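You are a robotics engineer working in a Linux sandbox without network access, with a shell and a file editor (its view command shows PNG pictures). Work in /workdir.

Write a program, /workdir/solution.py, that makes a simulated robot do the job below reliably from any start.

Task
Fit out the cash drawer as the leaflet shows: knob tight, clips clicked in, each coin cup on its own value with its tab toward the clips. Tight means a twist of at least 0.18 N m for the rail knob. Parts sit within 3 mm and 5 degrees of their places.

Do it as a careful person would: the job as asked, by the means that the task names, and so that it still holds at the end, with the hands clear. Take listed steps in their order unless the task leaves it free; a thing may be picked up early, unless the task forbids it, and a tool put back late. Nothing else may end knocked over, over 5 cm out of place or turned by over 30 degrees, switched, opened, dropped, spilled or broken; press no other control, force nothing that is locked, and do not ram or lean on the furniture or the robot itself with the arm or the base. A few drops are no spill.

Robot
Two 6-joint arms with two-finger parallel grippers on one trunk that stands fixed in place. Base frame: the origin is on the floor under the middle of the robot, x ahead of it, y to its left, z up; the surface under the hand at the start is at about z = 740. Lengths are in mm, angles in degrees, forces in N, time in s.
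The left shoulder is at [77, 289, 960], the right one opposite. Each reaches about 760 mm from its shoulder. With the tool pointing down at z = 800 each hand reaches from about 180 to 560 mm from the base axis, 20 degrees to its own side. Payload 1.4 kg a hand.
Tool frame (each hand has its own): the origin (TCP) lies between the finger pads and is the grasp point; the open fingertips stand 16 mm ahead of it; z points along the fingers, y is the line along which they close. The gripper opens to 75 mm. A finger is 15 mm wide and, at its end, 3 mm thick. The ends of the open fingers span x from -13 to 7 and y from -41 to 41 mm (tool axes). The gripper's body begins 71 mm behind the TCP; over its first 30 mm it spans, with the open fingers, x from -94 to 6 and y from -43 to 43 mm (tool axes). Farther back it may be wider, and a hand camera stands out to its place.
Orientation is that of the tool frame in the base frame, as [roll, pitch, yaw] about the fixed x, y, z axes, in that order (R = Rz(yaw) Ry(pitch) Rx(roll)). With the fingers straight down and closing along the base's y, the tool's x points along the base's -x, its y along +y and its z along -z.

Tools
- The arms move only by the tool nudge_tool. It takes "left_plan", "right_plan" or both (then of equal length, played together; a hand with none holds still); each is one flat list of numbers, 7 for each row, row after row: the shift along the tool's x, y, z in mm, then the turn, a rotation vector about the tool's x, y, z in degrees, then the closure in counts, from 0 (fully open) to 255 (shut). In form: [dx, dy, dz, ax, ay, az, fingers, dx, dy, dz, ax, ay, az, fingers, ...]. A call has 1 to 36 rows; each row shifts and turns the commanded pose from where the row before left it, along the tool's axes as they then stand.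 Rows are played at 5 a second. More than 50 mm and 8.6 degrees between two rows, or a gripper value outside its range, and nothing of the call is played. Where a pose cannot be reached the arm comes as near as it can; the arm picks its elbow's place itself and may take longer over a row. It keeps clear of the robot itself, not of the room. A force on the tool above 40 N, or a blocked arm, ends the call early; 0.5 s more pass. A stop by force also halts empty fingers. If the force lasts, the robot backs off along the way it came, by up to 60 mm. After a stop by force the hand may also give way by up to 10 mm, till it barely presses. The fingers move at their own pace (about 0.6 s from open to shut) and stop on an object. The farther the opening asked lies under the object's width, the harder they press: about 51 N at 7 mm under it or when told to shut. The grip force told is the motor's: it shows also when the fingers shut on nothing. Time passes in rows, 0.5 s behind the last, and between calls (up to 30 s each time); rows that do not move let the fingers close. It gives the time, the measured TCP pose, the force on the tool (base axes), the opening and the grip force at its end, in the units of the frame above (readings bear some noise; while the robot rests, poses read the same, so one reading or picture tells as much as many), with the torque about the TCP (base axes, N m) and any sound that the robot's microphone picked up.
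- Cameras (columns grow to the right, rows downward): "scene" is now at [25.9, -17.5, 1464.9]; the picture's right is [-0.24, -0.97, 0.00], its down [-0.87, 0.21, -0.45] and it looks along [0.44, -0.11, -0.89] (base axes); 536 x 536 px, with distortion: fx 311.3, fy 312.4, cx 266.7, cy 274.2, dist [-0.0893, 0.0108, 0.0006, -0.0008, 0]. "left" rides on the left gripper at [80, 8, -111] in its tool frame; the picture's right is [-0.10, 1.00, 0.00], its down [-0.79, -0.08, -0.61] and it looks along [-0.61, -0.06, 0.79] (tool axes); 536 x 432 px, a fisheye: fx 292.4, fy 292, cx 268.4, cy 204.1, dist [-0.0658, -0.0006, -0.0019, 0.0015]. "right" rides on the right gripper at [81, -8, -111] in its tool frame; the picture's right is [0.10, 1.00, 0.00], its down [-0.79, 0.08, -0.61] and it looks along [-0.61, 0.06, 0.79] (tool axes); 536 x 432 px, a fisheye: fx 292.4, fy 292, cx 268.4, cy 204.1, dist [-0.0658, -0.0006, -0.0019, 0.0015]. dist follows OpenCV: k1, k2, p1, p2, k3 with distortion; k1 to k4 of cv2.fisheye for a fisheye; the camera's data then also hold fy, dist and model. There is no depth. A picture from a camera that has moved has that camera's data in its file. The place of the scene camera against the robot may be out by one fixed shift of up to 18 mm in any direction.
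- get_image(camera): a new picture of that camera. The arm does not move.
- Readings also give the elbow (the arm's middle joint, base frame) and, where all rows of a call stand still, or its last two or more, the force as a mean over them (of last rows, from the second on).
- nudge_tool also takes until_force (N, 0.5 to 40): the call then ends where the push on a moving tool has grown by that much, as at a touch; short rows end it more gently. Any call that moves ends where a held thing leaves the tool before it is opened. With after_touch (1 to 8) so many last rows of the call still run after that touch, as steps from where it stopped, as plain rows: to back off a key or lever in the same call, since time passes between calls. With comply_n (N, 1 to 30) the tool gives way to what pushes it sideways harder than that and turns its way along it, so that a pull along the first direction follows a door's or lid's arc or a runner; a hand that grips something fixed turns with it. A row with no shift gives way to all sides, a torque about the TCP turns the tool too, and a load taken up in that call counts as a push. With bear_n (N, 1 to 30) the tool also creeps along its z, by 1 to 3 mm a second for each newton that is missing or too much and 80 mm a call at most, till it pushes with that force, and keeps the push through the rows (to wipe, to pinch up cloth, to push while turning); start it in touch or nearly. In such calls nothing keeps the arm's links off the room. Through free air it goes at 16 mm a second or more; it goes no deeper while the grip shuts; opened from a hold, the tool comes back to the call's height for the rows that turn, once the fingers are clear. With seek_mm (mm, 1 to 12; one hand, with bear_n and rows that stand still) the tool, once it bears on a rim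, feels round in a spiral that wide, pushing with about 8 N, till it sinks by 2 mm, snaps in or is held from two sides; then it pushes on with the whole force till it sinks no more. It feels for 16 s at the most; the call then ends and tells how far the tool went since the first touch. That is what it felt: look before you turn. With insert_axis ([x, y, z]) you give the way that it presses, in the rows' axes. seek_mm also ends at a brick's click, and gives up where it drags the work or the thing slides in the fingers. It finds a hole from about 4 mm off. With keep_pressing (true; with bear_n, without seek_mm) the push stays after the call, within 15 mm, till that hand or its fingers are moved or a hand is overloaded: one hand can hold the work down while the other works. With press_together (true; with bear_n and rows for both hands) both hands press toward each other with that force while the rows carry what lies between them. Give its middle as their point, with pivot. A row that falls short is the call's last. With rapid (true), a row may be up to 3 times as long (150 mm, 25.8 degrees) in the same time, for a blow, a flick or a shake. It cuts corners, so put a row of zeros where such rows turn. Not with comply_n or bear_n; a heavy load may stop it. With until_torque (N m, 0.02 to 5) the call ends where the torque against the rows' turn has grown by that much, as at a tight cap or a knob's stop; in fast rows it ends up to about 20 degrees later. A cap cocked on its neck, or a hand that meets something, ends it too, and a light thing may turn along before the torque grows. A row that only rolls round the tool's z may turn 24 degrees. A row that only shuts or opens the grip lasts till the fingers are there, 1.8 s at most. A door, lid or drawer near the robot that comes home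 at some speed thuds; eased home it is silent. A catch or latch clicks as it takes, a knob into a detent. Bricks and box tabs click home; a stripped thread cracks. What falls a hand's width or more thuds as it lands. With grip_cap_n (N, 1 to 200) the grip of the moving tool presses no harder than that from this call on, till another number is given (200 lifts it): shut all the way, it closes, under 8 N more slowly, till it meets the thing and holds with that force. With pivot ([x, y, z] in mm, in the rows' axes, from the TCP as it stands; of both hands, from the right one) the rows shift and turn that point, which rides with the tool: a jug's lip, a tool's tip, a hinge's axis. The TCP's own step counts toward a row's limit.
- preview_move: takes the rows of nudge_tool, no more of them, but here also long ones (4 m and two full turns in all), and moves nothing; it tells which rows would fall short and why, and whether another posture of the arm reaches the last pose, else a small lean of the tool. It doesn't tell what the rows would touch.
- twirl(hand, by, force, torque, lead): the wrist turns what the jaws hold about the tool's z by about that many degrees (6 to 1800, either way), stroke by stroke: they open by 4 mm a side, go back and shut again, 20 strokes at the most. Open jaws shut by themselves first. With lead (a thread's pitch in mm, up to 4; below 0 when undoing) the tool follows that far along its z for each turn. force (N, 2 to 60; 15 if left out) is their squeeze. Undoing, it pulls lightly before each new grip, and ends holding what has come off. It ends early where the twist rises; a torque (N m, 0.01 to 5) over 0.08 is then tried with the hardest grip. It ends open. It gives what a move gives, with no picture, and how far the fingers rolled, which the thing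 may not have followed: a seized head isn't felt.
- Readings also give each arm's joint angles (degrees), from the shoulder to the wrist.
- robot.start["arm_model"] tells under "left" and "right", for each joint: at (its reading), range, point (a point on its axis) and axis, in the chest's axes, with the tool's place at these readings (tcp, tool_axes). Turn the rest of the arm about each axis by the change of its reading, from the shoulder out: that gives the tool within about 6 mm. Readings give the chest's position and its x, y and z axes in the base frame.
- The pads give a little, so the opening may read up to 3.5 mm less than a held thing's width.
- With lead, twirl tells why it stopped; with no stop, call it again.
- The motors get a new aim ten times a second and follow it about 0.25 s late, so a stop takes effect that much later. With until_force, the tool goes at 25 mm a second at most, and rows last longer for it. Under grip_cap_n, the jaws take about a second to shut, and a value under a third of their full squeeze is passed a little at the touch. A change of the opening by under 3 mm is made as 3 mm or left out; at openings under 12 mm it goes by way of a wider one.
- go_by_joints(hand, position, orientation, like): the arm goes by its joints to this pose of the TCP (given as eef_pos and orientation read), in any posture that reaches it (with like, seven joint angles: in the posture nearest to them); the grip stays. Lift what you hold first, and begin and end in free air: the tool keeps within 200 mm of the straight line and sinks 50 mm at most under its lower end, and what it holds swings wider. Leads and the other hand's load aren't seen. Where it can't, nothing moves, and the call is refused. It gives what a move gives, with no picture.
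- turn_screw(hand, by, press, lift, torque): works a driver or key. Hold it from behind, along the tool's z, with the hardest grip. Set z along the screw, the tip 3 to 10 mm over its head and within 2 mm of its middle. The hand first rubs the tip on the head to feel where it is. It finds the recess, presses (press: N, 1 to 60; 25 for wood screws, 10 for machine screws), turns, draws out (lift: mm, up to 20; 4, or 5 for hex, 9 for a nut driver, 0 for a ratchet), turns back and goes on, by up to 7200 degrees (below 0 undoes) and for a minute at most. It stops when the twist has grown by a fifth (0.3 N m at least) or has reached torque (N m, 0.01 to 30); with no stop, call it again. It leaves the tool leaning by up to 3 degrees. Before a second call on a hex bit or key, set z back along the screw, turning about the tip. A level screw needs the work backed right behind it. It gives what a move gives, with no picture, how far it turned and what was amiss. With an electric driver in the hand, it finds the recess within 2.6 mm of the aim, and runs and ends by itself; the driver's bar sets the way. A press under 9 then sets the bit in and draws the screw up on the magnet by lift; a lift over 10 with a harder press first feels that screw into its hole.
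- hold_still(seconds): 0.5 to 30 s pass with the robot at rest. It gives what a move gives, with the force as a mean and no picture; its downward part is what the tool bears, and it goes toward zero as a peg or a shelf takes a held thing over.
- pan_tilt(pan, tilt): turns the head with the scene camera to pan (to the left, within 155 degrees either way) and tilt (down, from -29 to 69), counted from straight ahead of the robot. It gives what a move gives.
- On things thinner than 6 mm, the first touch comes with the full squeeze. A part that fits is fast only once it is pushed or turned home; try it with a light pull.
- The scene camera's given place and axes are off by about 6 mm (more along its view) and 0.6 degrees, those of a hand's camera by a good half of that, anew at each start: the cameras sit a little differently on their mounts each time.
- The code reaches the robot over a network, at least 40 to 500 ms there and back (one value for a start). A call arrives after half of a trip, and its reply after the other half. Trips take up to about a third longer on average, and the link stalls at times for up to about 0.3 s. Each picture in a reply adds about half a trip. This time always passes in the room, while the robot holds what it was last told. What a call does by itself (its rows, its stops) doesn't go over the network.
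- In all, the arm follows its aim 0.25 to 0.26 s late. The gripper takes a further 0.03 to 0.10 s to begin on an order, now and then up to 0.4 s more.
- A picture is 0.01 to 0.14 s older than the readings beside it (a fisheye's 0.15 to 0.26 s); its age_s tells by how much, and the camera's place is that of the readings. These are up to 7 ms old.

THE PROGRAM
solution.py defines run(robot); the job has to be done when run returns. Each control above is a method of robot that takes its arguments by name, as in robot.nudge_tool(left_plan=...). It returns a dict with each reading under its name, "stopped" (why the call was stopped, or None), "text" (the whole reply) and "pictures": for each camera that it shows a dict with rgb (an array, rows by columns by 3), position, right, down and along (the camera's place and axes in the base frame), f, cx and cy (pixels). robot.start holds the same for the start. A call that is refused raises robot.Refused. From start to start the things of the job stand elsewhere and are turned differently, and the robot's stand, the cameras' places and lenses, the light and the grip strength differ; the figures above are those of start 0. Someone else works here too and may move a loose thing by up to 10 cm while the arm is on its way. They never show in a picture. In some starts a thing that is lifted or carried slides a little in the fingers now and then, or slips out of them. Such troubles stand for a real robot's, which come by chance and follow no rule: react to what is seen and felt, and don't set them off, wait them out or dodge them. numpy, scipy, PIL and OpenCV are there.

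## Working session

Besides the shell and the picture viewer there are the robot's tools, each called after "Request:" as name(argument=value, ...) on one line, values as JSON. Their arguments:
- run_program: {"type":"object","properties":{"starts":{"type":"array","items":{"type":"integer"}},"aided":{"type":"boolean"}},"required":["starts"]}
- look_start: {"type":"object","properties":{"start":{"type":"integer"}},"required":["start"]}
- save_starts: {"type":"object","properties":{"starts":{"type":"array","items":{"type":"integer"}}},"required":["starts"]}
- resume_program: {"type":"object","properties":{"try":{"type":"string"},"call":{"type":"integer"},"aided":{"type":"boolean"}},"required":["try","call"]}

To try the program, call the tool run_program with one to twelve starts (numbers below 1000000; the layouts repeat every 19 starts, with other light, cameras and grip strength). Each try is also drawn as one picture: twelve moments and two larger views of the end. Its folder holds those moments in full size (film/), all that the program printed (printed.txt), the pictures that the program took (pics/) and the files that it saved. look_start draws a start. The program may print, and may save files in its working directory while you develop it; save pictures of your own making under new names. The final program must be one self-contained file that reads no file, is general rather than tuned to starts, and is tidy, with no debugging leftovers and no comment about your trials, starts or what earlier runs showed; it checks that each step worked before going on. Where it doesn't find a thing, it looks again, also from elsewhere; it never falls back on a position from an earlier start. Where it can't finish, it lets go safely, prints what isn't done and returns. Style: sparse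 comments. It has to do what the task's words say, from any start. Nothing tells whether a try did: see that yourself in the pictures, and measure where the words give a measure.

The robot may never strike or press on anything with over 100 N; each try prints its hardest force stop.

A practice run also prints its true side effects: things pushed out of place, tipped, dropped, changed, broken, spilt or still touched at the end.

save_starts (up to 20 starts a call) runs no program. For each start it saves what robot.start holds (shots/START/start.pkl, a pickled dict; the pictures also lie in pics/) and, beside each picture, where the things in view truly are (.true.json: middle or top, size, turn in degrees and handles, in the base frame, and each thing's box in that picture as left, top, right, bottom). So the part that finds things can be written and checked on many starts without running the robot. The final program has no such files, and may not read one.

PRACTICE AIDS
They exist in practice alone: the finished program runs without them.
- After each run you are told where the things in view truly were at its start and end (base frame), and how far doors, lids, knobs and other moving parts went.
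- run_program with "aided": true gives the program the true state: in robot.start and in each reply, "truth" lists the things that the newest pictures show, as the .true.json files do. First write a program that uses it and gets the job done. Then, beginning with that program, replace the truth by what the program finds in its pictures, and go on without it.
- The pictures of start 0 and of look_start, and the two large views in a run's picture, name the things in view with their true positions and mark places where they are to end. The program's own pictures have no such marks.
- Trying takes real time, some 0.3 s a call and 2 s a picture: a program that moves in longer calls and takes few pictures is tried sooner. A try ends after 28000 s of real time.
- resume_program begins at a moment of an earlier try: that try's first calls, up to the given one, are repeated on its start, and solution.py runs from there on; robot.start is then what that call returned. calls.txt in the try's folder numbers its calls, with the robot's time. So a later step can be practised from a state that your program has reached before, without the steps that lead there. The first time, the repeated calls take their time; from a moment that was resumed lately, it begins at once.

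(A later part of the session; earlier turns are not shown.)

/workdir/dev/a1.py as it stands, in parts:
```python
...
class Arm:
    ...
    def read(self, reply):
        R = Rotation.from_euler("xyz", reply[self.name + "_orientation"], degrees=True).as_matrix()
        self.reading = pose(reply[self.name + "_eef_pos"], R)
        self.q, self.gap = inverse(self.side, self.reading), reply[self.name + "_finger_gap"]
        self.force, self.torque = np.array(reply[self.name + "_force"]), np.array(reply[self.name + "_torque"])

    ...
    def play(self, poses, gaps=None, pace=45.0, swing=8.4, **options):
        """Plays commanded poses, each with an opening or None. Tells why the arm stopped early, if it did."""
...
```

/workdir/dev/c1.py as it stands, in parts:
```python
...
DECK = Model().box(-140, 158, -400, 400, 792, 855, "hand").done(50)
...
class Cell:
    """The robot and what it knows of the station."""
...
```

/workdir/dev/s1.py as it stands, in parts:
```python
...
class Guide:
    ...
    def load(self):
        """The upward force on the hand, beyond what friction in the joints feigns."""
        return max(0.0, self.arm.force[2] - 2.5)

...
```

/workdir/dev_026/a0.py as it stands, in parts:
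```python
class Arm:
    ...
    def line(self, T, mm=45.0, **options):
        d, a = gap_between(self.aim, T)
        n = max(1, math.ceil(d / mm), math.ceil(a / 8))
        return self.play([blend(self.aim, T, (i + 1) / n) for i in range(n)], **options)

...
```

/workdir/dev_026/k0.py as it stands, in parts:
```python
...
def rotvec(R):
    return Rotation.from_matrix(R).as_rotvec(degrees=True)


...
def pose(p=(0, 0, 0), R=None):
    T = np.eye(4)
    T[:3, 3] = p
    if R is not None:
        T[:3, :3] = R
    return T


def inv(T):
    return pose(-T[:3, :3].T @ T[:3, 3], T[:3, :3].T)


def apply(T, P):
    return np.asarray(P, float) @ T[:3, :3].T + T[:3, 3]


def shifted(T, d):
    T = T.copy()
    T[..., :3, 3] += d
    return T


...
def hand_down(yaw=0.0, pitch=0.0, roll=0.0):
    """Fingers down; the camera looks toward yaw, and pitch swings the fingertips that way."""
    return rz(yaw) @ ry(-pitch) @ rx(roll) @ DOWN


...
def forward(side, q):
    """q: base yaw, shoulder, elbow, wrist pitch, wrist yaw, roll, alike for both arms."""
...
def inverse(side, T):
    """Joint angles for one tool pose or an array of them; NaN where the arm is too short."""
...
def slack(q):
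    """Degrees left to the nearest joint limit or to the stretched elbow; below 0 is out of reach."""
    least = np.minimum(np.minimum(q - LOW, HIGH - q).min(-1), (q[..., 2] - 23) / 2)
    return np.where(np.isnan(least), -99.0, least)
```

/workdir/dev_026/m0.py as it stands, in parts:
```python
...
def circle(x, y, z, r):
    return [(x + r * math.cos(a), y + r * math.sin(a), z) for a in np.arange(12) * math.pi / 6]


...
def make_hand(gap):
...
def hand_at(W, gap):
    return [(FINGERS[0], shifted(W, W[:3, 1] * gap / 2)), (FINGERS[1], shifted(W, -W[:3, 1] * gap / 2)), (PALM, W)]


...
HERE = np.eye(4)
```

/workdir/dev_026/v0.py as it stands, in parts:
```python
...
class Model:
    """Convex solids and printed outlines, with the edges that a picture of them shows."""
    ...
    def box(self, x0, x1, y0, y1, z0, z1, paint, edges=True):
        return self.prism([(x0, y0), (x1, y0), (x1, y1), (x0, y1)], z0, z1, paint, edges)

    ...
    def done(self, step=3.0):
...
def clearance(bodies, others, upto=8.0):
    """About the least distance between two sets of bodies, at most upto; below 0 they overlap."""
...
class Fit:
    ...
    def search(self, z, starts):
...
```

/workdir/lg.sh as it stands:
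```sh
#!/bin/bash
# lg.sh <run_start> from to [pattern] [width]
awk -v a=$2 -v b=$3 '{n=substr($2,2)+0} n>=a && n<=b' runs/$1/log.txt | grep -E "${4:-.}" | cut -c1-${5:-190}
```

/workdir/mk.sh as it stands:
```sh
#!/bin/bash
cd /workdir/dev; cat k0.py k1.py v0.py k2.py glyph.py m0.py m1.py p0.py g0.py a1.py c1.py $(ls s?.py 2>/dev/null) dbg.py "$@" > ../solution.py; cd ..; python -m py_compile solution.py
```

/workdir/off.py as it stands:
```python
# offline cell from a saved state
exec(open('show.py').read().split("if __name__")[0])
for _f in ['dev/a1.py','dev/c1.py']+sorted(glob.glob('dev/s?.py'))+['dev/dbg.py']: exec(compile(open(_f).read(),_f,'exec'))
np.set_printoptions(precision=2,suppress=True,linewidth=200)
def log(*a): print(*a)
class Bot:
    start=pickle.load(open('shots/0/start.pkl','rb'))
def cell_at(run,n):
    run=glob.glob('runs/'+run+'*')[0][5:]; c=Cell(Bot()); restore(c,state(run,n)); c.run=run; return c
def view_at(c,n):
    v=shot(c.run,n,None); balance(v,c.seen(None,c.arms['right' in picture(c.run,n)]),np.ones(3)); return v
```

```bash
cd /workdir && cat > dev/e11.py <<'E'


def run(robot):
    import pickle
    cell = Cell(robot)
    for arm in cell.arms:
        count = math.ceil(np.abs(arm.rest - arm.q).max() / 5) + 1
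        arm.play([forward(arm.side, arm.q + (arm.rest - arm.q) * (i + 1) / count) for i in range(count)])
    arm = cell.arms[1]
    out = []
    rng = np.random.default_rng(1)
    n = 0
    while len(out) < 260:
        R = hand_down(rng.uniform(-180, 180), rng.uniform(-25, 45), rng.uniform(-20, 20))
        y, z = rng.uniform(-480, 120), rng.uniform(765, 830)
        path = [pose((x, y, z), R) for x in np.arange(320, 140, -5.2)][:35]
        ok = [slack(inverse(-1, T)) > 1 for T in path]
        if not all(ok[:22]):
            continue
        path = path[:ok.index(False)] if False in ok else path
        plan, last = [], arm.aim
        for T in path:
            step, last = inv(last) @ T, T
            plan += [*map(float, step[:3, 3]), *map(float, rotvec(step[:3, :3])), 200.0]
        try:
            reply = robot.preview_move(right_plan=plan)
        except robot.Refused as e:
            print("refused", e); continue
        out.append((path, reply["text"]))
        if len(out) < 4:
            print(reply["text"])
    pickle.dump(out, open("prev.pkl", "wb"))
E
./mk.sh e11.py
```

```text
(no output)
```

Request:
run_program(starts=[16], aided=true)

```text
start 16: the program ran to its end; ended at 47 s after 262 calls; force stops 0; side effects: none; picture: runs/028_start16/film.png
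truly, at the start (base frame, mm): note divider middle [240.0, 175.0, 774.0], turned -90.0 degrees; note divider middle [240.0, 215.0, 774.0], turned -90.0 degrees; note divider middle [240.0, 255.0, 774.0], turned -90.0 degrees; clip rail middle [325.0, 360.0, 767.0], turned 0.0 degrees; coin cup middle [365.0, -380.0, 780.0], turned -90.0 degrees; coin cup middle [300.0, -243.0, 780.0], turned 156.0 degrees; coin cup middle [476.0, -401.0, 780.0], turned -36.0 degrees; coin cup middle [205.0, -275.0, 780.0], turned -90.0 degrees; coin cup middle [235.0, -368.0, 780.0], turned 63.0 degrees; coin cup middle [507.0, -251.0, 776.0], turned 49.0 degrees; coin cup middle [279.0, -489.0, 774.0], turned -4.0 degrees; coin cup middle [408.0, -258.0, 780.0], turned -7.0 degrees; rail knob middle [334.0, 254.0, 767.0], turned -46.0 degrees; note clip middle [425.0, 304.0, 787.0], turned -90.0 degrees; note clip middle [424.0, 260.0, 787.0], turned -90.0 degrees; note clip middle [425.0, 216.0, 787.0], turned -90.0 degrees
truly, at the end (base frame, mm): note divider middle [240.0, 175.0, 774.0], turned -90.0 degrees; note divider middle [240.0, 215.0, 774.0], turned -90.0 degrees; note divider middle [240.0, 255.0, 774.0], turned -90.0 degrees; clip rail middle [325.0, 360.0, 767.0], turned 0.0 degrees; coin cup middle [365.0, -380.0, 780.0], turned -90.0 degrees; coin cup middle [300.0, -243.0, 780.0], turned 156.0 degrees; coin cup middle [476.0, -401.0, 780.0], turned -36.0 degrees; coin cup middle [205.0, -275.0, 780.0], turned -90.0 degrees; coin cup middle [235.0, -368.0, 780.0], turned 63.0 degrees; coin cup middle [507.0, -251.0, 776.0], turned 49.0 degrees; coin cup middle [279.0, -489.0, 774.0], turned -4.0 degrees; coin cup middle [408.0, -258.0, 780.0], turned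 -7.0 degrees; rail knob middle [334.0, 254.0, 767.0], turned -46.0 degrees; note clip middle [425.0, 304.0, 787.0], turned -90.0 degrees; note clip middle [424.0, 260.0, 787.0], turned -90.0 degrees; note clip middle [425.0, 216.0, 787.0], turned -90.0 degrees
right hand would fall short: row 1, 2, 3, 4, 5, 6, 7, 8, 9, 10, 11, 12, 13, 14, 15, 16, 17, 18, 19, 20, 21, 22, 23, 24, 25, 26, 27, 28, 29, 30, 31, 32, 33, 34, 35 (row 1: the arm would meet the robot's body; short by 116.0 mm and 10.0 degrees; no clear posture reaches the last pose from here)
right hand would fall short: row 5, 6, 7, 8, 9, 10, 11, 12, 13, 14, 15, 16, 17, 18, 19, 20, 21, 22, 23, 24, 25, 26, 27, 28, 29, 30, 31, 32, 33, 34, 35 (row 5: the arm would meet the robot's body; short by 5.0 mm and 0.0 degrees; no clear posture reaches the last pose from here)
right hand would fall short: row 18, 19, 20, 21, 22, 23, 24, 25, 26, 27, 28, 29, 30, 31, 32, 33, 34, 35 (row 18: the arm would meet the robot's body; short by 4.0 mm and 0.0 degrees; no clear posture reaches the last pose from here)
```

```bash
cd /workdir && cat > q1.py <<'E'
exec(open('off.py').read())
import re
out=pickle.load(open('runs/028_start16/prev.pkl','rb'))
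rows=[]
for path,text in out:
    m=re.search(r"\(row (\d+): ([^;]*);",text)
    k=int(m.group(1))-1 if m else None
    if k==0: continue
    T=path[k] if m else path[-1]
    cl=[clearance([b],[(DECK,HERE)],150) for b in hand_at(T,16)]
    rows.append((T[:3,3],inverse(-1,T),cl,m.group(2) if m else 'free',T))
rows.sort(key=lambda r:min(r[2]))
for p,q,cl,why,T in rows[::3]: print(p.round(),q.round(),np.round(cl),why[-14:], 'z',T[:3,2].round(1),'x',T[:3,0].round(1))
print(len(rows))
E
python q1.py
```

```text
[247.   1. 777.] [ 64.  22. 135.  -7. -11.   2.] [ 35.  56. -17.] e robot's body z [ 0.4  0.4 -0.8] x [-0.4 -0.8 -0.5]
[273.  13. 818.] [ 58.  15. 135.  -8.  -9. -14.] [ 39.  61. -13.] e robot's body z [ 0.5  0.4 -0.8] x [-0.6 -0.5 -0.6]
[242.  92. 801.] [ 71.  31. 113.   5. -16.   2.] [ 29.  50. -12.] e robot's body z [ 0.4  0.4 -0.8] x [-0.3 -0.8 -0.5]
[ 315. -151.  807.] [ 47.  14. 139.  12. -42. -52.] [71. 64. -8.] e robot's body z [ 0.6 -0.3 -0.7] x [-0.7  0.1 -0.7]
[289.  73. 826.] [ 59.  23. 122.  -5.  -9. -28.] [59. 69. -6.] e robot's body z [ 0.5  0.5 -0.8] x [-0.7 -0.3 -0.6]
[237.  69. 766.] [ 64.  43.  95.  32.  -4. -16.] [39. 52. -6.] e robot's body z [ 0.1  0.1 -1. ] x [-0.7 -0.7 -0.2]
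[310.  14. 801.] [ 59.  33. 107.  25. -29. -40.] [68. 70. -5.] e robot's body z [ 0.5 -0.  -0.8] x [-0.8 -0.3 -0.5]
[ 278. -346.  772.] [ -8.   8. 150.   6.  -6.  -2.] [76. 69. -5.] e robot's body z [ 0.2 -0.1 -1. ] x [-1.   0.2 -0.3]
[ 294. -235.  816.] [ 23.  -9. 157.   5. -21. -44.] [76. 58. -4.] e robot's body z [ 0.5 -0.2 -0.8] x [-0.7  0.4 -0.5]
[ 206. -142.  782.] [ 39.  -3. 162.   2.  -3. -62.] [22.  9. -4.] e robot's body z [ 0.3  0.2 -0.9] x [-0.9  0.4 -0.2]
[273. -51. 797.] [ 55.  29. 112.  40. -25. -70.] [67. 59. -3.] e robot's body z [ 0.3 -0.3 -0.9] x [-0.9  0.2 -0.4]
[180. -28. 795.] [ 58.  10. 143.   6.   1. -61.] [-0. -1. -3.] e robot's body z [ 0.2  0.3 -0.9] x [-1.   0.1 -0.2]
[ 304. -283.  801.] [ -8.  -0. 154.   0.  22.  12.] [82. 84. -2.] e robot's body z [ 0.4  0.3 -0.8] x [-0.9 -0.1 -0.5]
[ 164. -160.  775.] [ 44.  16. 142.  30.   1. -38.] [-1.  1. -2.] e robot's body z [-0.1 -0.1 -1. ] x [-1.  -0.1  0.1]
[216. -80. 821.] [ 51.  -5. 154.  -2.   5.  -1.] [12. 41. -1.] e robot's body z [ 0.3  0.5 -0.8] x [-0.5 -0.6 -0.5]
[ 164. -377.  787.] [-23.   7. 151.  30.  -5.  21.] [ 0. -0.  4.] e robot's body z [-0.2 -0.  -1. ] x [-1.   0.   0.2]
[ 232. -222.  780.] [ 18.   2. 155.  13.  14.  26.] [35. 51. -0.] e robot's body z [ 0.1  0.3 -1. ] x [-0.7 -0.7 -0.3]
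[258.  -8. 769.] [ 54.  38. 103.  42. -11. -68.] [70. 59.  0.] e robot's body z [ 0.1 -0.2 -1. ] x [-1.   0.2 -0.2]
[284.  36. 810.] [ 70.  39.  98.  41. -19.  74.] [22. 26.  1.] e robot's body z [ 0.3 -0.1 -0.9] x [ 0.8 -0.6  0.3]
[221.  85. 795.] [ 66.  33. 107.  18.   2.  -4.] [21. 49.  2.] e robot's body z [ 0.1  0.4 -0.9] x [-0.4 -0.8 -0.4]
[169. 114. 814.] [ 63.  39.  96.  35.  19. -66.] [ 3.  2. 12.] e robot's body z [-0.2  0.3 -0.9] x [-1.  -0.   0.2]
[ 206. -123.  810.] [ 42.  -8. 157.  11.  -1. -66.] [23.  9.  3.] e robot's body z [ 0.3  0.2 -0.9] x [-0.9  0.4 -0.2]
[237. -81. 825.] [ 51.  -6. 155.  -6.   6.  21.] [30. 55.  3.] e robot's body z [ 0.3  0.5 -0.8] x [-0.2 -0.8 -0.6]
[ 252. -293.  800.] [ 37.   5. 160.  14. -27.  67.] [31. 59.  4.] e robot's body z [ 0.3 -0.3 -0.9] x [ 0.2 -0.9  0.4]
[ 211. -263.  769.] [ 10.   2. 159.  12.   0. -14.] [30. 30.  4.] e robot's body z [ 0.1  0.  -1. ] x [-1.   0.1 -0.1]
[190.  27. 787.] [ 59.  26. 122.  24.   6. -82.] [25. 10.  4.] e robot's body z [-0.   0.2 -1. ] x [-0.9  0.4  0.1]
[ 174. -292.  811.] [ 16.  15. 141.  46. -10.  -8.] [ 4.  8. 17.] e robot's body z [-0.3 -0.3 -0.9] x [-0.9 -0.1  0.3]
[ 226. -410.  810.] [-54.   3. 147.  34.  39.  89.] [16. 43.  5.] e robot's body z [ 0.5  0.4 -0.8] x [-0.7 -0.4 -0.6]
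[ 190. -119.  768.] [ 56.  40. 113.  51.  -9. -28.] [12. 30.  5.] e robot's body z [-0.1 -0.4 -0.9] x [-0.9 -0.4  0.3]
[ 278. -479.  776.] [-49.  19. 136.  11.  17.  -1.] [96. 81.  6.] e robot's body z [ 0.4  0.  -0.9] x [-0.6  0.7 -0.2]
[ 237. -292.  771.] [ 37.  12. 160.   6. -25.  50.] [32. 59.  6.] e robot's body z [ 0.3 -0.3 -0.9] x [-0.1 -0.9  0.3]
[ 221. -302.  810.] [ 12. -20. 163.  20.  -5.  30.] [17. 39.  7.] e robot's body z [ 0.3 -0.  -1. ] x [-0.7 -0.7 -0.2]
[ 174. -358.  782.] [-20.  17. 144.  35.  -5.   3.] [12.  7. 12.] e robot's body z [-0.3  0.  -1. ] x [-0.9  0.3  0.3]
[232.  63. 766.] [70. 42. 97. 31. -9. 19.] [32. 60.  8.] e robot's body z [ 0.2  0.1 -1. ] x [-0.  -1.  -0.1]
[174. -19. 770.] [ 55.  43. 102.  55.   8. -75.] [15.  8. 13.] e robot's body z [-0.3 -0.2 -0.9] x [-0.9  0.4  0.2]
[273. 100. 812.] [70. 57. 60. 68. -8. 67.] [46. 50.  8.] e robot's body z [ 0.1 -0.1 -1. ] x [ 0.7 -0.7  0.2]
[211. 105. 820.] [  74.   45.   78.   64.  -26. -108.] [24.  9. 15.] e robot's body z [ 0.4 -0.2 -0.9] x [-0.8  0.5 -0.5]
[180. -71. 825.] [ 49.  30. 110.  61.   6. -64.] [14.  9. 34.] e robot's body z [-0.3 -0.2 -0.9] x [-0.9  0.3  0.3]
[ 180. -292.  820.] [ -4.  10. 141.  47.   4.  -6.] [14. 10. 29.] e robot's body z [-0.3  0.1 -0.9] x [-0.9  0.2  0.3]
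[ 237. -320.  783.] [-10. -13. 167.   9. -11. -69.] [56. 29. 10.] e robot's body z [ 0.2 -0.2 -0.9] x [-0.1  1.  -0.3]
[180. -47. 784.] [ 49.  40. 108.  48.  20. -26.] [10. 16. 18.] e robot's body z [-0.4  0.  -0.9] x [-0.8 -0.4  0.4]
[ 206. -298.  795.] [ 15.  -6. 158.  22. -11.   6.] [18. 28. 10.] e robot's body z [ 0.1 -0.2 -1. ] x [-0.9 -0.4 -0.1]
[ 211. -377.  797.] [-23.  -2. 152.  25. -11. -28.] [40. 22. 11.] e robot's body z [ 0.  -0.2 -1. ] x [-0.6  0.8 -0.2]
[ 226. -265.  771.] [-12.   5. 160.  11.  11. -57.] [51. 30. 11.] e robot's body z [ 0.1  0.2 -1. ] x [-0.4  0.9  0.1]
[ 200. -204.  801.] [ 38.   9. 142.  43. -18. -81.] [31. 12. 11.] e robot's body z [ 0.  -0.4 -0.9] x [-0.8  0.6 -0.3]
[ 190. -242.  779.] [ -3.   7. 156.  19.  20. -12.] [23. 15. 12.] e robot's body z [-0.   0.3 -0.9] x [-1.   0.2  0.1]
[247.  75. 770.] [67. 48. 85. 43.  1. 41.] [41. 66. 12.] e robot's body z [ 0.   0.1 -1. ] x [ 0.3 -0.9 -0.1]
[ 211. -288.  795.] [  0.   0. 151.  32.  -9. -60.] [42. 26. 12.] e robot's body z [-0.1 -0.2 -1. ] x [-0.5  0.8 -0.1]
[190. -65. 819.] [ 39.   8. 145.  16.  22. -70.] [23. 13. 13.] e robot's body z [-0.1  0.4 -0.9] x [-0.9  0.4  0.3]
[ 211. -288.  810.] [-14.  -7. 155.  29.   8. -33.] [45. 18. 13.] e robot's body z [ 0.1  0.1 -1. ] x [-0.7  0.7  0. ]
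[ 200. -133.  807.] [ 51.  23. 123.  46.  -4.  -9.] [18. 34. 14.] e robot's body z [-0.1 -0.2 -1. ] x [-0.7 -0.7  0.2]
[237.  52. 776.] [ 60.  25. 136. -21.  16.  34.] [30. 66. 14.] e robot's body z [ 0.1  0.7 -0.7] x [ 0.2 -0.7 -0.6]
[ 200. -197.  787.] [ 16.  13. 145.  36.   7. -78.] [43. 22. 15.] e robot's body z [-0.3  0.  -1. ] x [-0.4  0.9  0.2]
[ 211. -383.  818.] [-44.   9. 139.  53.  30. 103.] [15. 43. 18.] e robot's body z [ 0.1  0.6 -0.8] x [-0.6 -0.6 -0.5]
[237.   2. 798.] [ 63.  22. 124.  16.   1.  35.] [31. 63. 15.] e robot's body z [ 0.1  0.3 -0.9] x [ 0.2 -0.9 -0.3]
[ 190. -310.  785.] [-14.  20. 140.  40.  -1. -32.] [24. 16. 17.] e robot's body z [-0.3  0.1 -0.9] x [-0.6  0.7  0.3]
[ 242. -239.  788.] [   4.   -3.  158.   22.    2. -106.] [65. 32. 16.] e robot's body z [ 0.  0. -1.] x [0.2 1.  0. ]
[200.  36. 785.] [61. 44. 91. 48. 17.  7.] [26. 43. 16.] e robot's body z [-0.3  0.1 -1. ] x [-0.4 -0.9  0. ]
[ 206. -251.  818.] [ 32. -11. 154.  31. -18. -24.] [19. 22. 17.] e robot's body z [ 0.2 -0.2 -0.9] x [-1.  -0.1 -0.2]
[216.  42. 787.] [ 63.  33. 107.  28.  11.  27.] [33. 64. 17.] e robot's body z [-0.1  0.3 -1. ] x [ 0.  -1.  -0.3]
[ 211. -348.  769.] [-23.  13. 147.  39.  19. 114.] [29. 58. 17.] e robot's body z [-0.2  0.4 -0.9] x [-0.1 -0.9 -0.4]
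[258. -32. 827.] [ 65.  24. 114.  37. -11.  50.] [36. 57. 17.] e robot's body z [ 0.2 -0.  -1. ] x [ 0.4 -0.9  0.1]
[200. -66. 798.] [ 51.  21. 126.  33.  24.  45.] [25. 45. 17.] e robot's body z [-0.3  0.3 -0.9] x [ 0.1 -1.  -0.3]
[263.  -8. 810.] [ 63.  32. 104.  45.  -1.  69.] [43. 48. 18.] e robot's body z [ 0. -0. -1.] x [ 0.7 -0.7  0. ]
[247.  13. 785.] [ 53.  25. 123.  19.  28.  88.] [34. 60. 18.] e robot's body z [-0.3  0.4 -0.9] x [ 0.7 -0.5 -0.5]
[ 216. -415.  826.] [-48. -17. 157.  19.  19.  20.] [23. 18. 20.] e robot's body z [ 0.5 -0.  -0.9] x [-0.8  0.4 -0.4]
[206. -60. 773.] [ 58.  40. 105.  49.   8.  25.] [32. 51. 19.] e robot's body z [-0.3 -0.1 -1. ] x [-0.1 -1.   0.2]
[ 211. -259.  812.] [  21.   -1.  147.   47.  -20. -107.] [57. 27. 19.] e robot's body z [-0.1 -0.4 -0.9] x [-0.1  0.9 -0.4]
[ 206. -262.  777.] [  9.  11. 148.  38. -10. -98.] [51. 32. 19.] e robot's body z [-0.3 -0.2 -0.9] x [-0.1  1.  -0.2]
[216. -42. 793.] [ 45.  15. 139.  11.  38.  70.] [28. 50. 19.] e robot's body z [-0.3  0.6 -0.8] x [ 0.4 -0.7 -0.6]
[195.  -1. 823.] [ 50.  20. 125.  33.  17. -97.] [34. 20. 27.] e robot's body z [-0.2  0.2 -1. ] x [-0.7  0.7  0.3]
[206.  32. 782.] [ 55.  35. 109.  35.  39.  78.] [28. 32. 21.] e robot's body z [-0.5  0.4 -0.8] x [ 0.5 -0.6 -0.6]
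[ 200. -353.  819.] [ -4.   4. 144.  45.  -2.  61.] [22. 39. 34.] e robot's body z [-0.2 -0.  -1. ] x [-0.5 -0.8  0.1]
[211.  -5. 809.] [ 51.  18. 129.  25.  38.  96.] [23. 32. 23.] e robot's body z [-0.4  0.5 -0.8] x [ 0.7 -0.3 -0.6]
[ 206. -227.  821.] [ -6.   8. 146.  43.  17. -69.] [42. 31. 23.] e robot's body z [-0.2  0.3 -0.9] x [-0.2  0.9  0.4]
[216. 117. 807.] [66. 46. 80. 51. 23. 72.] [24. 38. 29.] e robot's body z [-0.3  0.2 -0.9] x [ 0.7 -0.6 -0.4]
[ 232. -347.  827.] [ -7. -24. 161.  21. -13. -14.] [44. 30. 24.] e robot's body z [ 0.3 -0.3 -0.9] x [-0.8  0.3 -0.4]
[ 200. -401.  793.] [-43.  33. 122.  54.   0. -31.] [43. 25. 27.] e robot's body z [-0.3  0.3 -0.9] x [-0.2  0.9  0.4]
[ 211. -477.  798.] [-44.   2. 148.  23. -22. -86.] [66. 39. 27.] e robot's body z [-0.2 -0.3 -0.9] x [ 0.6  0.7 -0.4]
[ 185. -478.  773.] [-45.  14. 143.  24.   1.  65.] [42. 71. 30.] e robot's body z [ 0.  0. -1.] x [-0.9 -0.3 -0. ]
[ 174. -468.  827.] [-57.  -6. 146.  32.  14.  56.] [39. 75. 33.] e robot's body z [ 0.3  0.  -1. ] x [-1.   0.  -0.3]
[ 143. -478.  789.] [-88.  21. 138.  31.  23. -17.] [63. 58. 40.] free z [ 0.4  0.2 -0.9] x [0.2 0.9 0.3]
244
```

```bash
cd /workdir && cat > q1.py <<'E'
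exec(open('off.py').read())
import re
from scipy.optimize import least_squares
out=pickle.load(open('runs/028_start16/prev.pkl','rb'))
Ts=[]
for path,text in out:
    m=re.search(r"\(row (\d+): ([^;]*); short by ([\d.]+)",text)
    if not m or m.group(1)=='1' or 'body' not in m.group(2): continue
    k=int(m.group(1))-1
    Ts.append(shifted(path[k],X*min(float(m.group(3)),7)))
Ts=np.array(Ts); print(len(Ts))
def sd(P,b):
    lo,hi=np.array([-150,-b[1],b[2]]),np.array([b[0],b[1],b[3]])
    d=np.maximum(lo-P,P-hi)
    return np.linalg.norm(np.maximum(d,0),axis=-1)+np.minimum(d.max(-1),0)
def f(p,n):
    b=p[:4]; s=p[4:].reshape(n,3)
    C=np.c_[s[:,0],np.zeros(n),s[:,1]]
    P=np.einsum('nij,kj->nki',Ts[:,:3,:3],C)+Ts[:,None,:3,3]
    return (sd(P,b)-s[:,2]).min(1)
rng=np.random.default_rng(0)
for n in (3,4,5,6):
    best=None
    for t in range(25):
        s=np.c_[rng.uniform(-70,10,n),np.linspace(0,-150,n)+rng.normal(0,15,n),rng.uniform(20,50,n)]
        r=least_squares(lambda p:np.r_[f(p,n),0.3*(p[:4]-(158,400,792,855))],np.r_[158,400,792,855,s.ravel()],loss='soft_l1',f_scale=2)
        if best is None or r.cost<best.cost: best=r
    e=f(best.x,n); print(n,best.x[:4].round(),best.x[4:].reshape(n,3).round().tolist(),np.percentile(e,(0,5,25,50,75,95,100)).round(1))
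E
python q1.py
```

```text
240
3 [161. 419. 817. 843.] [[-33.0, -55.0, 71.0], [81.0, -114.0, 29.0], [-64.0, -64.0, 70.0]] [-35.3 -16.3  -4.2   0.2   3.3   7.6  23.4]
4 [164. 425. 794. 852.] [[-22.0, -4.0, 46.0], [-36.0, -60.0, 68.0], [-64.0, -69.0, 66.0], [67.0, -120.0, 34.0]] [-33.1 -14.9  -4.5   0.3   3.6   6.9  21.1]
5 [159. 418. 793. 845.] [[-25.0, -13.0, 54.0], [-34.0, -58.0, 74.0], [-63.0, -67.0, 72.0], [83.0, -116.0, 28.0], [-71.0, -167.0, 63.0]] [-33.7 -15.9  -4.3   0.1   4.    7.2  23. ]
6 [169. 422. 787. 850.] [[-22.0, -0.0, 38.0], [-63.0, -67.0, 61.0], [76.0, -115.0, 23.0], [-33.0, -60.0, 63.0], [-44.0, -111.0, 41.0], [-49.0, -141.0, 34.0]] [-33.8 -15.4  -4.5   0.1   3.5   7.   24. ]
```

```bash
cd /workdir && cat >> q1.py <<'E'
import matplotlib; matplotlib.use('Agg')
E
cat > q1.py <<'E'
exec(open('off.py').read())
import re
out=pickle.load(open('runs/028_start16/prev.pkl','rb'))
free=[];hit=[]
for path,text in out:
    m=re.search(r"\(row (\d+): ([^;]*); short by ([\d.]+)",text)
    if not m: free+=path; continue
    if m.group(1)=='1' or 'body' not in m.group(2): continue
    k=int(m.group(1))-1
    hit.append(shifted(path[k],X*min(float(m.group(3)),7)))
    if float(m.group(3))>8: print(text[-150:])
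# carve: real hand shape points that were free
m=Model().box(-94,6,-43,43,-101,-71,'hand').done(6)
fp=np.vstack([apply(T,mm.points) for mm,T in hand_at(HERE,16)[:2]]+[m.points])
P=np.vstack([apply(T,fp) for T in hit])
img=np.full((2,260,900,3),255,np.uint8)
A=np.full((500,1500,3),255,np.uint8)
for p in P:
    if 780<p[2]<865: cv2.circle(A,(int((p[1]+560)*2),int((p[0]-100)*2)),1,(0,0,0),-1)
for x in range(100,300,20): cv2.line(A,(0,(x-100)*2),(1500,(x-100)*2),(0,0,255),1); cv2.putText(A,str(x),(0,(x-100)*2),0,0.4,(255,0,0))
for y in range(-500,200,100): cv2.putText(A,str(y),((y+560)*2,20),0,0.4,(255,0,0))
B=np.full((500,1500,3),255,np.uint8)
for j,(y0,y1) in enumerate(((-400,-200),(-200,-50),(-50,200))):
  for p in P:
    if y0<p[1]<y1: cv2.circle(B,(int((p[0]-100)*2)+500*j,int((960-p[2])*2)),1,(0,0,0),-1)
  cv2.rectangle(B,(500*j,(960-855)*2),(500*j+116,(960-792)*2),(0,0,255))
cv2.imwrite('v/a.png',np.vstack([A[:330],B]))
E
python q1.py
```

```text
(no output)
```

View /workdir/v/a.png

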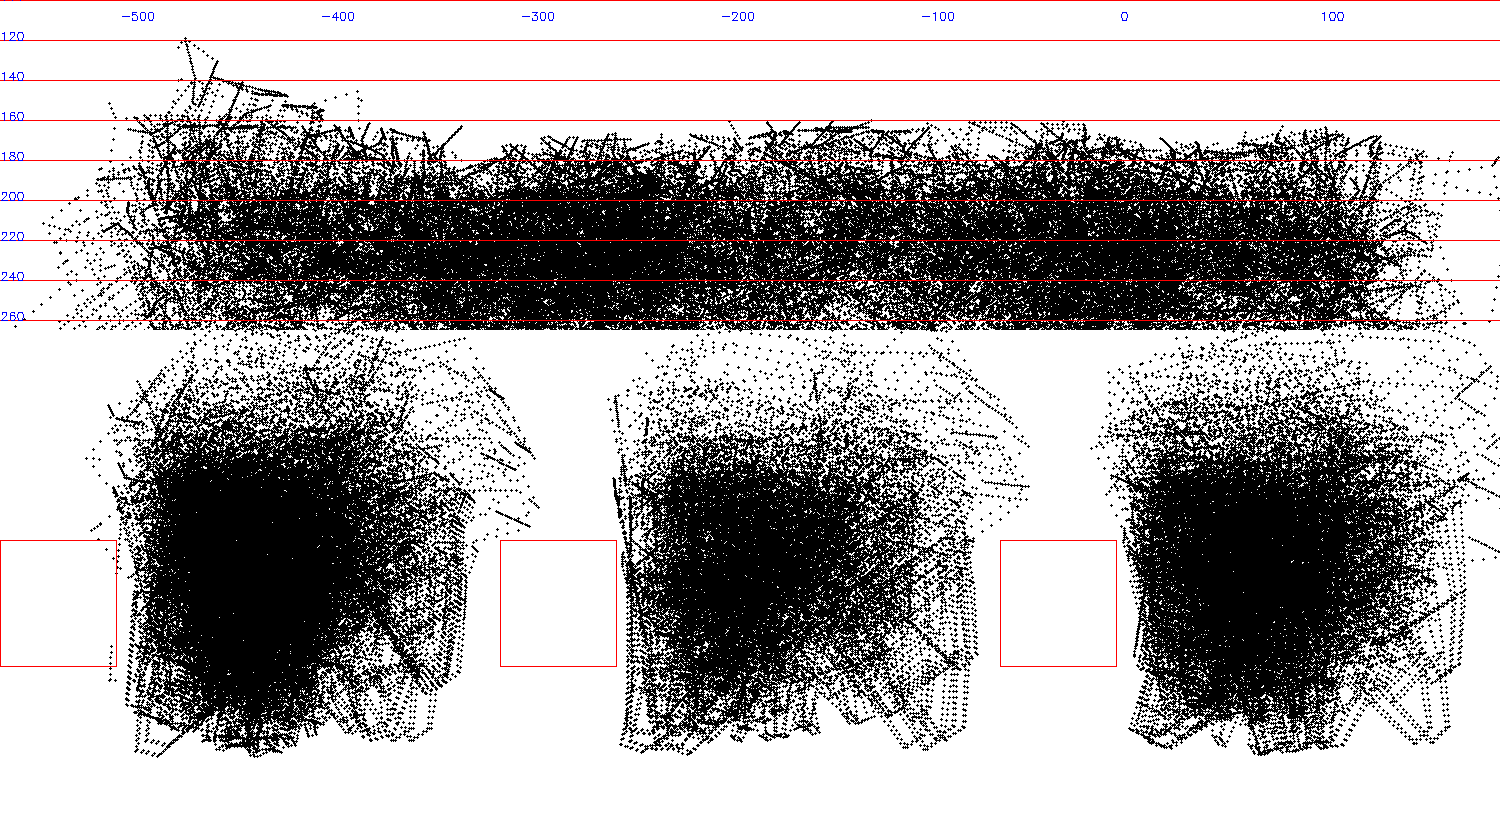

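```bash
cd /workdir && cat > q1.py <<'E'
exec(open('off.py').read())
import re
from scipy.optimize import least_squares
out=pickle.load(open('runs/028_start16/prev.pkl','rb'))
Ts=[]
for path,text in out:
    m=re.search(r"\(row (\d+): ([^;]*); short by ([\d.]+)",text)
    if not m or m.group(1)=='1' or 'body' not in m.group(2): continue
    k=int(m.group(1))-1
    Ts.append(shifted(path[k],X*min(float(m.group(3)),7)))
Ts=np.array(Ts); print(len(Ts))
for g in (16,45,75):
  for name,fn in (('hand_at',lambda T:hand_at(T,g)),('make_hand',lambda T:[(make_hand(g),T)]),('fing',lambda T:hand_at(T,g)[:2]+[(Model().box(-94,6,-43,43,-101,-71,'hand').box(70,95,-20,20,-130,-105,'hand').done(6),T)])):
    e=np.array([clearance(fn(T),[(DECK,HERE)],150) for T in Ts])
    print(g,name,np.percentile(e,(0,5,25,50,75,95,100)).round(1))
e=np.array([[clearance([b],[(DECK,HERE)],150) for b in hand_at(T,75)] for T in Ts])
for i in np.argsort(e.min(1))[[0,1,2,3,4,5,6,7,-12,-11,-10,-9,-8,-7,-6,-5,-4,-3,-2,-1]]:
    T=Ts[i]; print(T[:3,3].round(),inverse(-1,T).round(),e[i].round(),'toward deck in tool axes',(-T[0,:3]).round(2))
E
python q1.py
```

```text
240
16 hand_at [-14.3  -3.2   6.1  13.7  20.5  27.   37.7]
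16 make_hand [-3.1  2.8 10.  15.7 24.3 62.  89.5]
16 fing [-9.5  0.2  8.5 16.8 23.5 29.5 41.4]
45 hand_at [-14.3  -3.2   5.6  12.   18.4  23.1  37.6]
45 make_hand [-6.9  2.1  8.1 13.  18.6 62.1 89.5]
45 fing [-9.5  0.3  7.  13.3 19.2 25.2 37.6]
75 hand_at [-14.3  -3.2   2.8   5.8   9.7  18.7  36.9]
75 make_hand [-10.8  -2.2   2.3   4.9   9.7  56.3  96.7]
75 fing [-9.5  0.4  3.9  6.3  9.9 20.1 36.9]
[250.   1. 777.] [ 63.  22. 134.  -7. -11.   3.] [ 13.  76. -14.] toward deck in tool axes [ 0.35  0.85 -0.39]
[263. 114. 787.] [ 62.  33. 116.  -9.   2. -19.] [ 28.  82. -12.] toward deck in tool axes [ 0.63  0.72 -0.28]
[ 283. -261.  794.] [ -4.  -3. 159.  -0.  26.  32.] [ 36.  76. -11.] toward deck in tool axes [ 0.71  0.59 -0.39]
[280.  13. 818.] [ 57.  16. 134.  -8.  -8. -14.] [43. 72. -9.] toward deck in tool axes [ 0.6   0.66 -0.45]
[ 284. -112.  811.] [ 40.   1. 153. -10.  -0.  -1.] [33. 80. -9.] toward deck in tool axes [ 0.63  0.63 -0.46]
[ 223. -418.  791.] [-49. -13. 170.  -3.  28.  61.] [ 3. 50. -9.] toward deck in tool axes [ 0.75  0.26 -0.61]
[245.  92. 801.] [ 71.  31. 113.   5. -16.   2.] [ 6. 62. -9.] toward deck in tool axes [ 0.25  0.87 -0.42]
[305.  22. 769.] [ 59.  30. 130. -17. -23. -25.] [56. 82. -8.] toward deck in tool axes [ 0.65  0.44 -0.62]
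[254.  13. 785.] [ 52.  26. 122.  20.  28.  89.] [32. 72. 19.] toward deck in tool axes [-0.74  0.62  0.26]
[251. -24. 767.] [ 55.  25. 128.  11.  12.  52.] [19. 91. 20.] toward deck in tool axes [-0.33  0.95  0.02]
[ 211. -251.  818.] [ 31. -10. 153.  30. -18. -23.] [21. 29. 20.] toward deck in tool axes [ 0.97  0.09 -0.25]
[ 223. -415.  826.] [-47. -15. 156.  18.  18.  18.] [41. 35. 20.] toward deck in tool axes [ 0.8  -0.38 -0.46]
[ 251. -314.  780.] [ -10.    7.  148.   32.   -8. -107.] [85. 24. 20.] toward deck in tool axes [-0.43 -0.89  0.15]
[ 216. -477.  798.] [-43.   3. 147.  23. -22. -87.] [89. 20. 32.] toward deck in tool axes [-0.63 -0.75  0.18]
[ 191. -478.  773.] [-44.  15. 142.  24.   1.  64.] [21. 96. 32.] toward deck in tool axes [ 0.94  0.34 -0.  ]
[ 233. -217.  768.] [   7.   18.  144.   35.    8. -116.] [84. 22. 21.] toward deck in tool axes [-0.35 -0.88  0.31]
[ 223. -221.  823.] [ 21. -16. 156.  22.   4.  -5.] [23. 47. 30.] toward deck in tool axes [ 0.92  0.3  -0.26]
[ 236. -347.  827.] [ -6. -23. 160.  20. -13. -14.] [57. 25. 24.] toward deck in tool axes [ 0.85 -0.41 -0.34]
[ 276. -416.  782.] [-53.  28. 131.  38.  22. -90.] [93. 29. 38.] toward deck in tool axes [-0.81 -0.58 -0.13]
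[ 207. -317.  810.] [ -2.   6. 143.  38.  -5.  -6.] [44. 37. 38.] toward deck in tool axes [ 0.98 -0.13  0.14]
```

```bash
cd /workdir && cat dev/e10.py; ./lg.sh 027_start10 36 64 "PLAN|go|held|side|SLID|closed|take|TROUBLE|STOP|inj|err" 170; ./lg.sh 027_start7 55 79 "PLAN|go|held|side|SLID|closed|take|TROUBLE|STOP|inj|err" 170
```

```text
_ginit = Guide.__init__
_rng = np.random.default_rng(1)


def ginit(self, cell, arm, goal):
    err = np.r_[_rng.normal(size=2) * 1.2, 0]
    log("INJECT", err)
    _ginit(self, cell, arm, shifted(goal, err))


Guide.__init__ = ginit


def run(robot):
    global _rng
    _rng = np.random.default_rng(int(abs(robot.start["left_eef_pos"][0]) * 10))
    cell = Cell(robot)
    cell.begin()
    attempt(fit_dividers, cell)
    attempt(fit_rail, cell)
    attempt(fit_cups, cell)
    leave(cell)
    print([t.name for t in cell.things if not t.done and t.part not in (KNOB, CLIP)])
100 #36 take 0.8501733792971492 0.4905513233487128 2
105 #39 closed 3.1 3.9
109 #41 held <0.77 sup0.84 n107 col0.84 bl0.35 sh0.87 [ 35.2 -73.2  62.2] r[1.1 2.6 0.1]> change [0.1 0.1 0. ] [ 0.5 -0.1  0.2]
114 #43 side <0.95 sup0.75 n105 col0.99 bl0.10 sh0.87 [ 34.7 -73.2  62.3] r[0.9 3.1 0.2]> change [-0.2  0.1  0.1] [0.  0.1 0.1]
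116 #44 go 50.0 [-2.8  0.   2.5  0. ] is [-5.   0.3 47.9] F [ 4.4 -4.5  1.2] M [ 0.2  0.  -0.1] gap 3.1
116 #45 held <0.77 sup0.79 n108 col0.82 bl0.30 sh0.86 [ 35.5 -73.2  55.4] r[ 1.4  2.5 -0. ]> change [ 0.1  0.2 -0. ] [ 0.3 -0.1 -0.1]
117 #46 go 43.0 [-2.8  0.   2.5  0. ] is [-4.1  0.3 43.3] F [ 5.6 -5.3 -0.2] M [0.5 0.  0.1] gap 3.1
119 #47 go 32.7 [-2.8  0.   2.5  0. ] is [-5.1  1.  32.5] F [ 5.8 -5.4 -0.2] M [0.5 0.3 0.1] gap 3.1
120 #48 go 27.6 [5.3 0.  2.5 0. ] is [-4.6  2.5 32.6] F [-6.  1.  4.] M [0.9 0.4 1.1] gap 3.1
122 #49 go 27.6 [ 5.3 -0.8  2.5  0.7] is [-4.8  1.6 32.5] F [-10.4   7.1   2.1] M [ 0.5 -0.1 -0.4] gap 3.1
123 #50 go 26.6 [ 5.3 -0.8  2.5  0.7] is [-4.9  1.4 31.9] F [ 2.9 -2.1  6.8] M [ 1.9  4.6 -0.2] gap 3.1
125 #51 go 27.6 [ 5.3 -1.3  2.5  1.2] is [-4.9 -0.1 32. ] F [ 6.3 -5.4  8. ] M [ 1.8  5.7 -0.2] gap 3.1
126 #52 go 27.6 [ 5.3 -1.7  2.5  1.6] is [-4.6 -0.5 32. ] F [ 5.9 -5.8  7.2] M [1.6 5.  0.1] gap 3.1
128 #53 go 27.6 [ 5.3 -2.1  2.5  2. ] is [-4.8 -1.4 32.2] F [ 6.2 -5.5  8.1] M [ 1.9  5.5 -0.5] gap 3.1
130 #54 go 27.6 [ 5.3 -1.2  2.5  1.1] is [-4.9 -0.5 31.4] F [-9.9  5.6  4.4] M [-0.5  1.5  0.7] gap 3.1
131 #55 go 27.6 [ 5.3 -0.8  2.5  0.7] is [-4.8 -0.  31.8] F [ 6.  -6.3  6.4] M [1.6 5.2 0. ] gap 3.1
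133 #56 go 27.6 [ 5.3 -0.5  2.5  0.5] is [-4.5  1.7 31.5] F [-4.6  3.2  3.9] M [ 1.   2.9 -0.5] gap 3.1
134 #57 go 26.6 [ 5.3 -0.5  2.5  0.5] is [-4.7  1.7 31.1] F [ 4.8 -4.5 10.8] M [ 2.8  6.8 -0.3] gap 3.1
135 #58 go 35.6 [ 5.3 -0.5  2.5  0.5] is [-4.1  1.5 35.9] F [-11.9   6.9  -0.2] M [-0.4  0.3  0. ] gap 3.1
135 #59 held <0.77 sup0.83 n107 col0.81 bl0.31 sh0.86 [ 35.8 -72.4  35.1] r[-0.7  4.7  0.3]> change [ 0.2 -0.   0.1] [0.  0.  0.1]
137 #60 go 27.6 [ 5.3 -2.3  2.5  2.1] is [-4.5 -0.7 31.2] F [ 3.7 -3.1  8. ] M [ 1.7  5.  -1.2] gap 3.1
138 #61 go 27.6 [ 5.3 -2.9  2.5  2.7] is [-4.2 -2.9 31.5] F [ 0.3 -2.   6.8] M [ 1.2  3.7 -0.5] gap 3.1
140 #62 go 27.6 [ 5.3 -1.1  2.5  1.1] is [-4.4 -0.3 31. ] F [ 1.7 -3.6  7.4] M [1.4 4.1 0.2] gap 3.1
142 #63 go 27.6 [ 5.3 -2.2  2.5  2. ] is [-4.4 -1.4 31.3] F [-7.2  4.7  5.8] M [0.7 2.5 0. ] gap 3.1
142 #63 TROUBLE divider it does not go in
142 #63 PLAN divider <left c0.00 tilt10 tip[-0.2 -0.1 16.3] y[ 0.  1. -0.] gap22> -> <left c0.21 tilt15 tip[-0.2 -0.1 16.3] y[ 0.  1. -0.] gap22> goal[ 39.6 -75.    4.3] 
117 #55 closed 3.0 3.9
121 #57 held <0.80 sup0.67 n103 col0.90 bl0.18 sh0.84 [34.2 -1.6 62.7] r[ 0.5  3.  -0.6]> change [0.1 0.1 0.1] [ 0.1  0.1 -0. ]
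127 #59 side <0.86 sup0.81 n103 col0.79 bl0.16 sh0.86 [34.  -1.4 63. ] r[ 0.6  2.9 -0.5]> change [-0.1  0.3  0.2] [ 0.2 -0.1  0.1]
128 #60 go 50.0 [-2.8  0.   2.5  0. ] is [-4.5  0.9 48.7] F [10.3 -9.  -0.1] M [1.  0.4 0. ] gap 3.0
128 #61 held <0.77 sup0.61 n103 col0.90 bl0.16 sh0.83 [33.9 -0.9 55. ] r[ 0.8  2.7 -0.4]> change [ 0.1  0.1 -0. ] [ 0.2 -0.  -0.1]
130 #62 go 43.0 [-2.8  0.   2.5  0. ] is [-2.3 -0.9 45.6] F [ 6.2 -5.9  0.9] M [ 0.8  0.3 -0.1] gap 3.0
132 #63 go 32.7 [-2.8  0.   2.5  0. ] is [-3.  -0.8 35.5] F [ 3.8 -4.1  4.9] M [ 0.  -2.5 -0.2] gap 3.0
134 #64 go 32.7 [-2.8  1.   2.5  0. ] is [-3.6  1.  34.9] F [-5.2  3.7  2. ] M [ 0.2 -2.  -0.3] gap 3.0
135 #65 go 27.6 [3.8 1.  2.5 0. ] is [-3.6  1.7 38.1] F [-12.6   5.4  12.5] M [-0.4 -7.4  1.5] gap 3.0
137 #66 go 27.6 [3.8 0.5 2.5 0.5] is [-3.7  1.9 37.7] F [-2.6 -4.  15.3] M [ 0.5 -8.   1. ] gap 3.0
138 #67 go 27.6 [ 3.8 -0.1  2.5  1. ] is [-3.8  0.4 37.3] F [-2.3 -3.8 13.5] M [ 0.4 -7.8  0.8] gap 3.0
140 #68 go 27.6 [ 3.8 -0.5  2.5  1.4] is [-3.8 -0.3 37.5] F [-2.9 -4.2 14.3] M [ 0.1 -7.7  0.5] gap 3.0
142 #69 go 27.6 [ 3.8 -0.9  2.5  1.8] is [-4.2 -1.  37.2] F [-2.1 -4.5 14.4] M [ 1.1 -7.3  0.2] gap 3.0
143 #70 go 27.6 [ 3.8 -1.4  2.5  2.2] is [-3.9 -2.2 37.1] F [-0.6 -4.3 11.8] M [ 1.  -7.   0.6] gap 3.0
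145 #71 go 27.6 [3.8 0.1 2.5 0.9] is [-4.  -1.  36.8] F [-3.  -3.9 12.8] M [ 0.1 -7.2  1.1] gap 3.0
146 #72 go 27.6 [3.8 0.7 2.5 0.3] is [-4.1  0.6 36.6] F [-1.3 -3.9 13.7] M [ 0.4 -7.   0.8] gap 3.0
147 #73 go 35.6 [3.8 0.7 2.5 0.3] is [-3.9  0.  39.2] F [-11.7   6.4   2.3] M [ 0.5 -1.4  0.5] gap 3.0
147 #74 held <0.79 sup0.60 n104 col0.92 bl0.13 sh0.81 [35.3 -2.2 39.5] r[-0.2  2.9  0.5]> change [-0.  -0.  -0.2] [-0.2 -0.2 -0. ]
150 #75 go 27.6 [ 3.8  2.   2.5 -0.9] is [-3.9  2.8 37. ] F [-1.8 -4.6 12.7] M [ 0.4 -6.9  1.3] gap 3.0
151 #76 go 27.6 [ 3.8 -1.2  2.5  2. ] is [-3.7 -2.  36.8] F [-2.5 -5.  14. ] M [ 0.5 -7.1  0.3] gap 3.0
153 #77 go 27.6 [ 3.8 -1.7  2.5  2.4] is [-4.  -2.7 36.8] F [-2.4 -4.3 13.3] M [ 0.4 -7.5  0.1] gap 3.0
154 #78 go 27.6 [ 3.8 -2.1  2.5  2.9] is [-3.9 -3.9 36.6] F [-2.2 -3.7 13.3] M [-0.3 -6.8  0.4] gap 3.0
154 #78 TROUBLE divider it does not go in
154 #78 PLAN divider <left c0.00 tilt27 tip[ 2.1 -0.3 16. ] y[-0.  1. -0.] gap22> -> <left c0.48 tilt30 tip[ 2.1 -0.3 16. ] y[-0.  1. -0.] gap22> goal[39.6  0.   4.3] r[0
```

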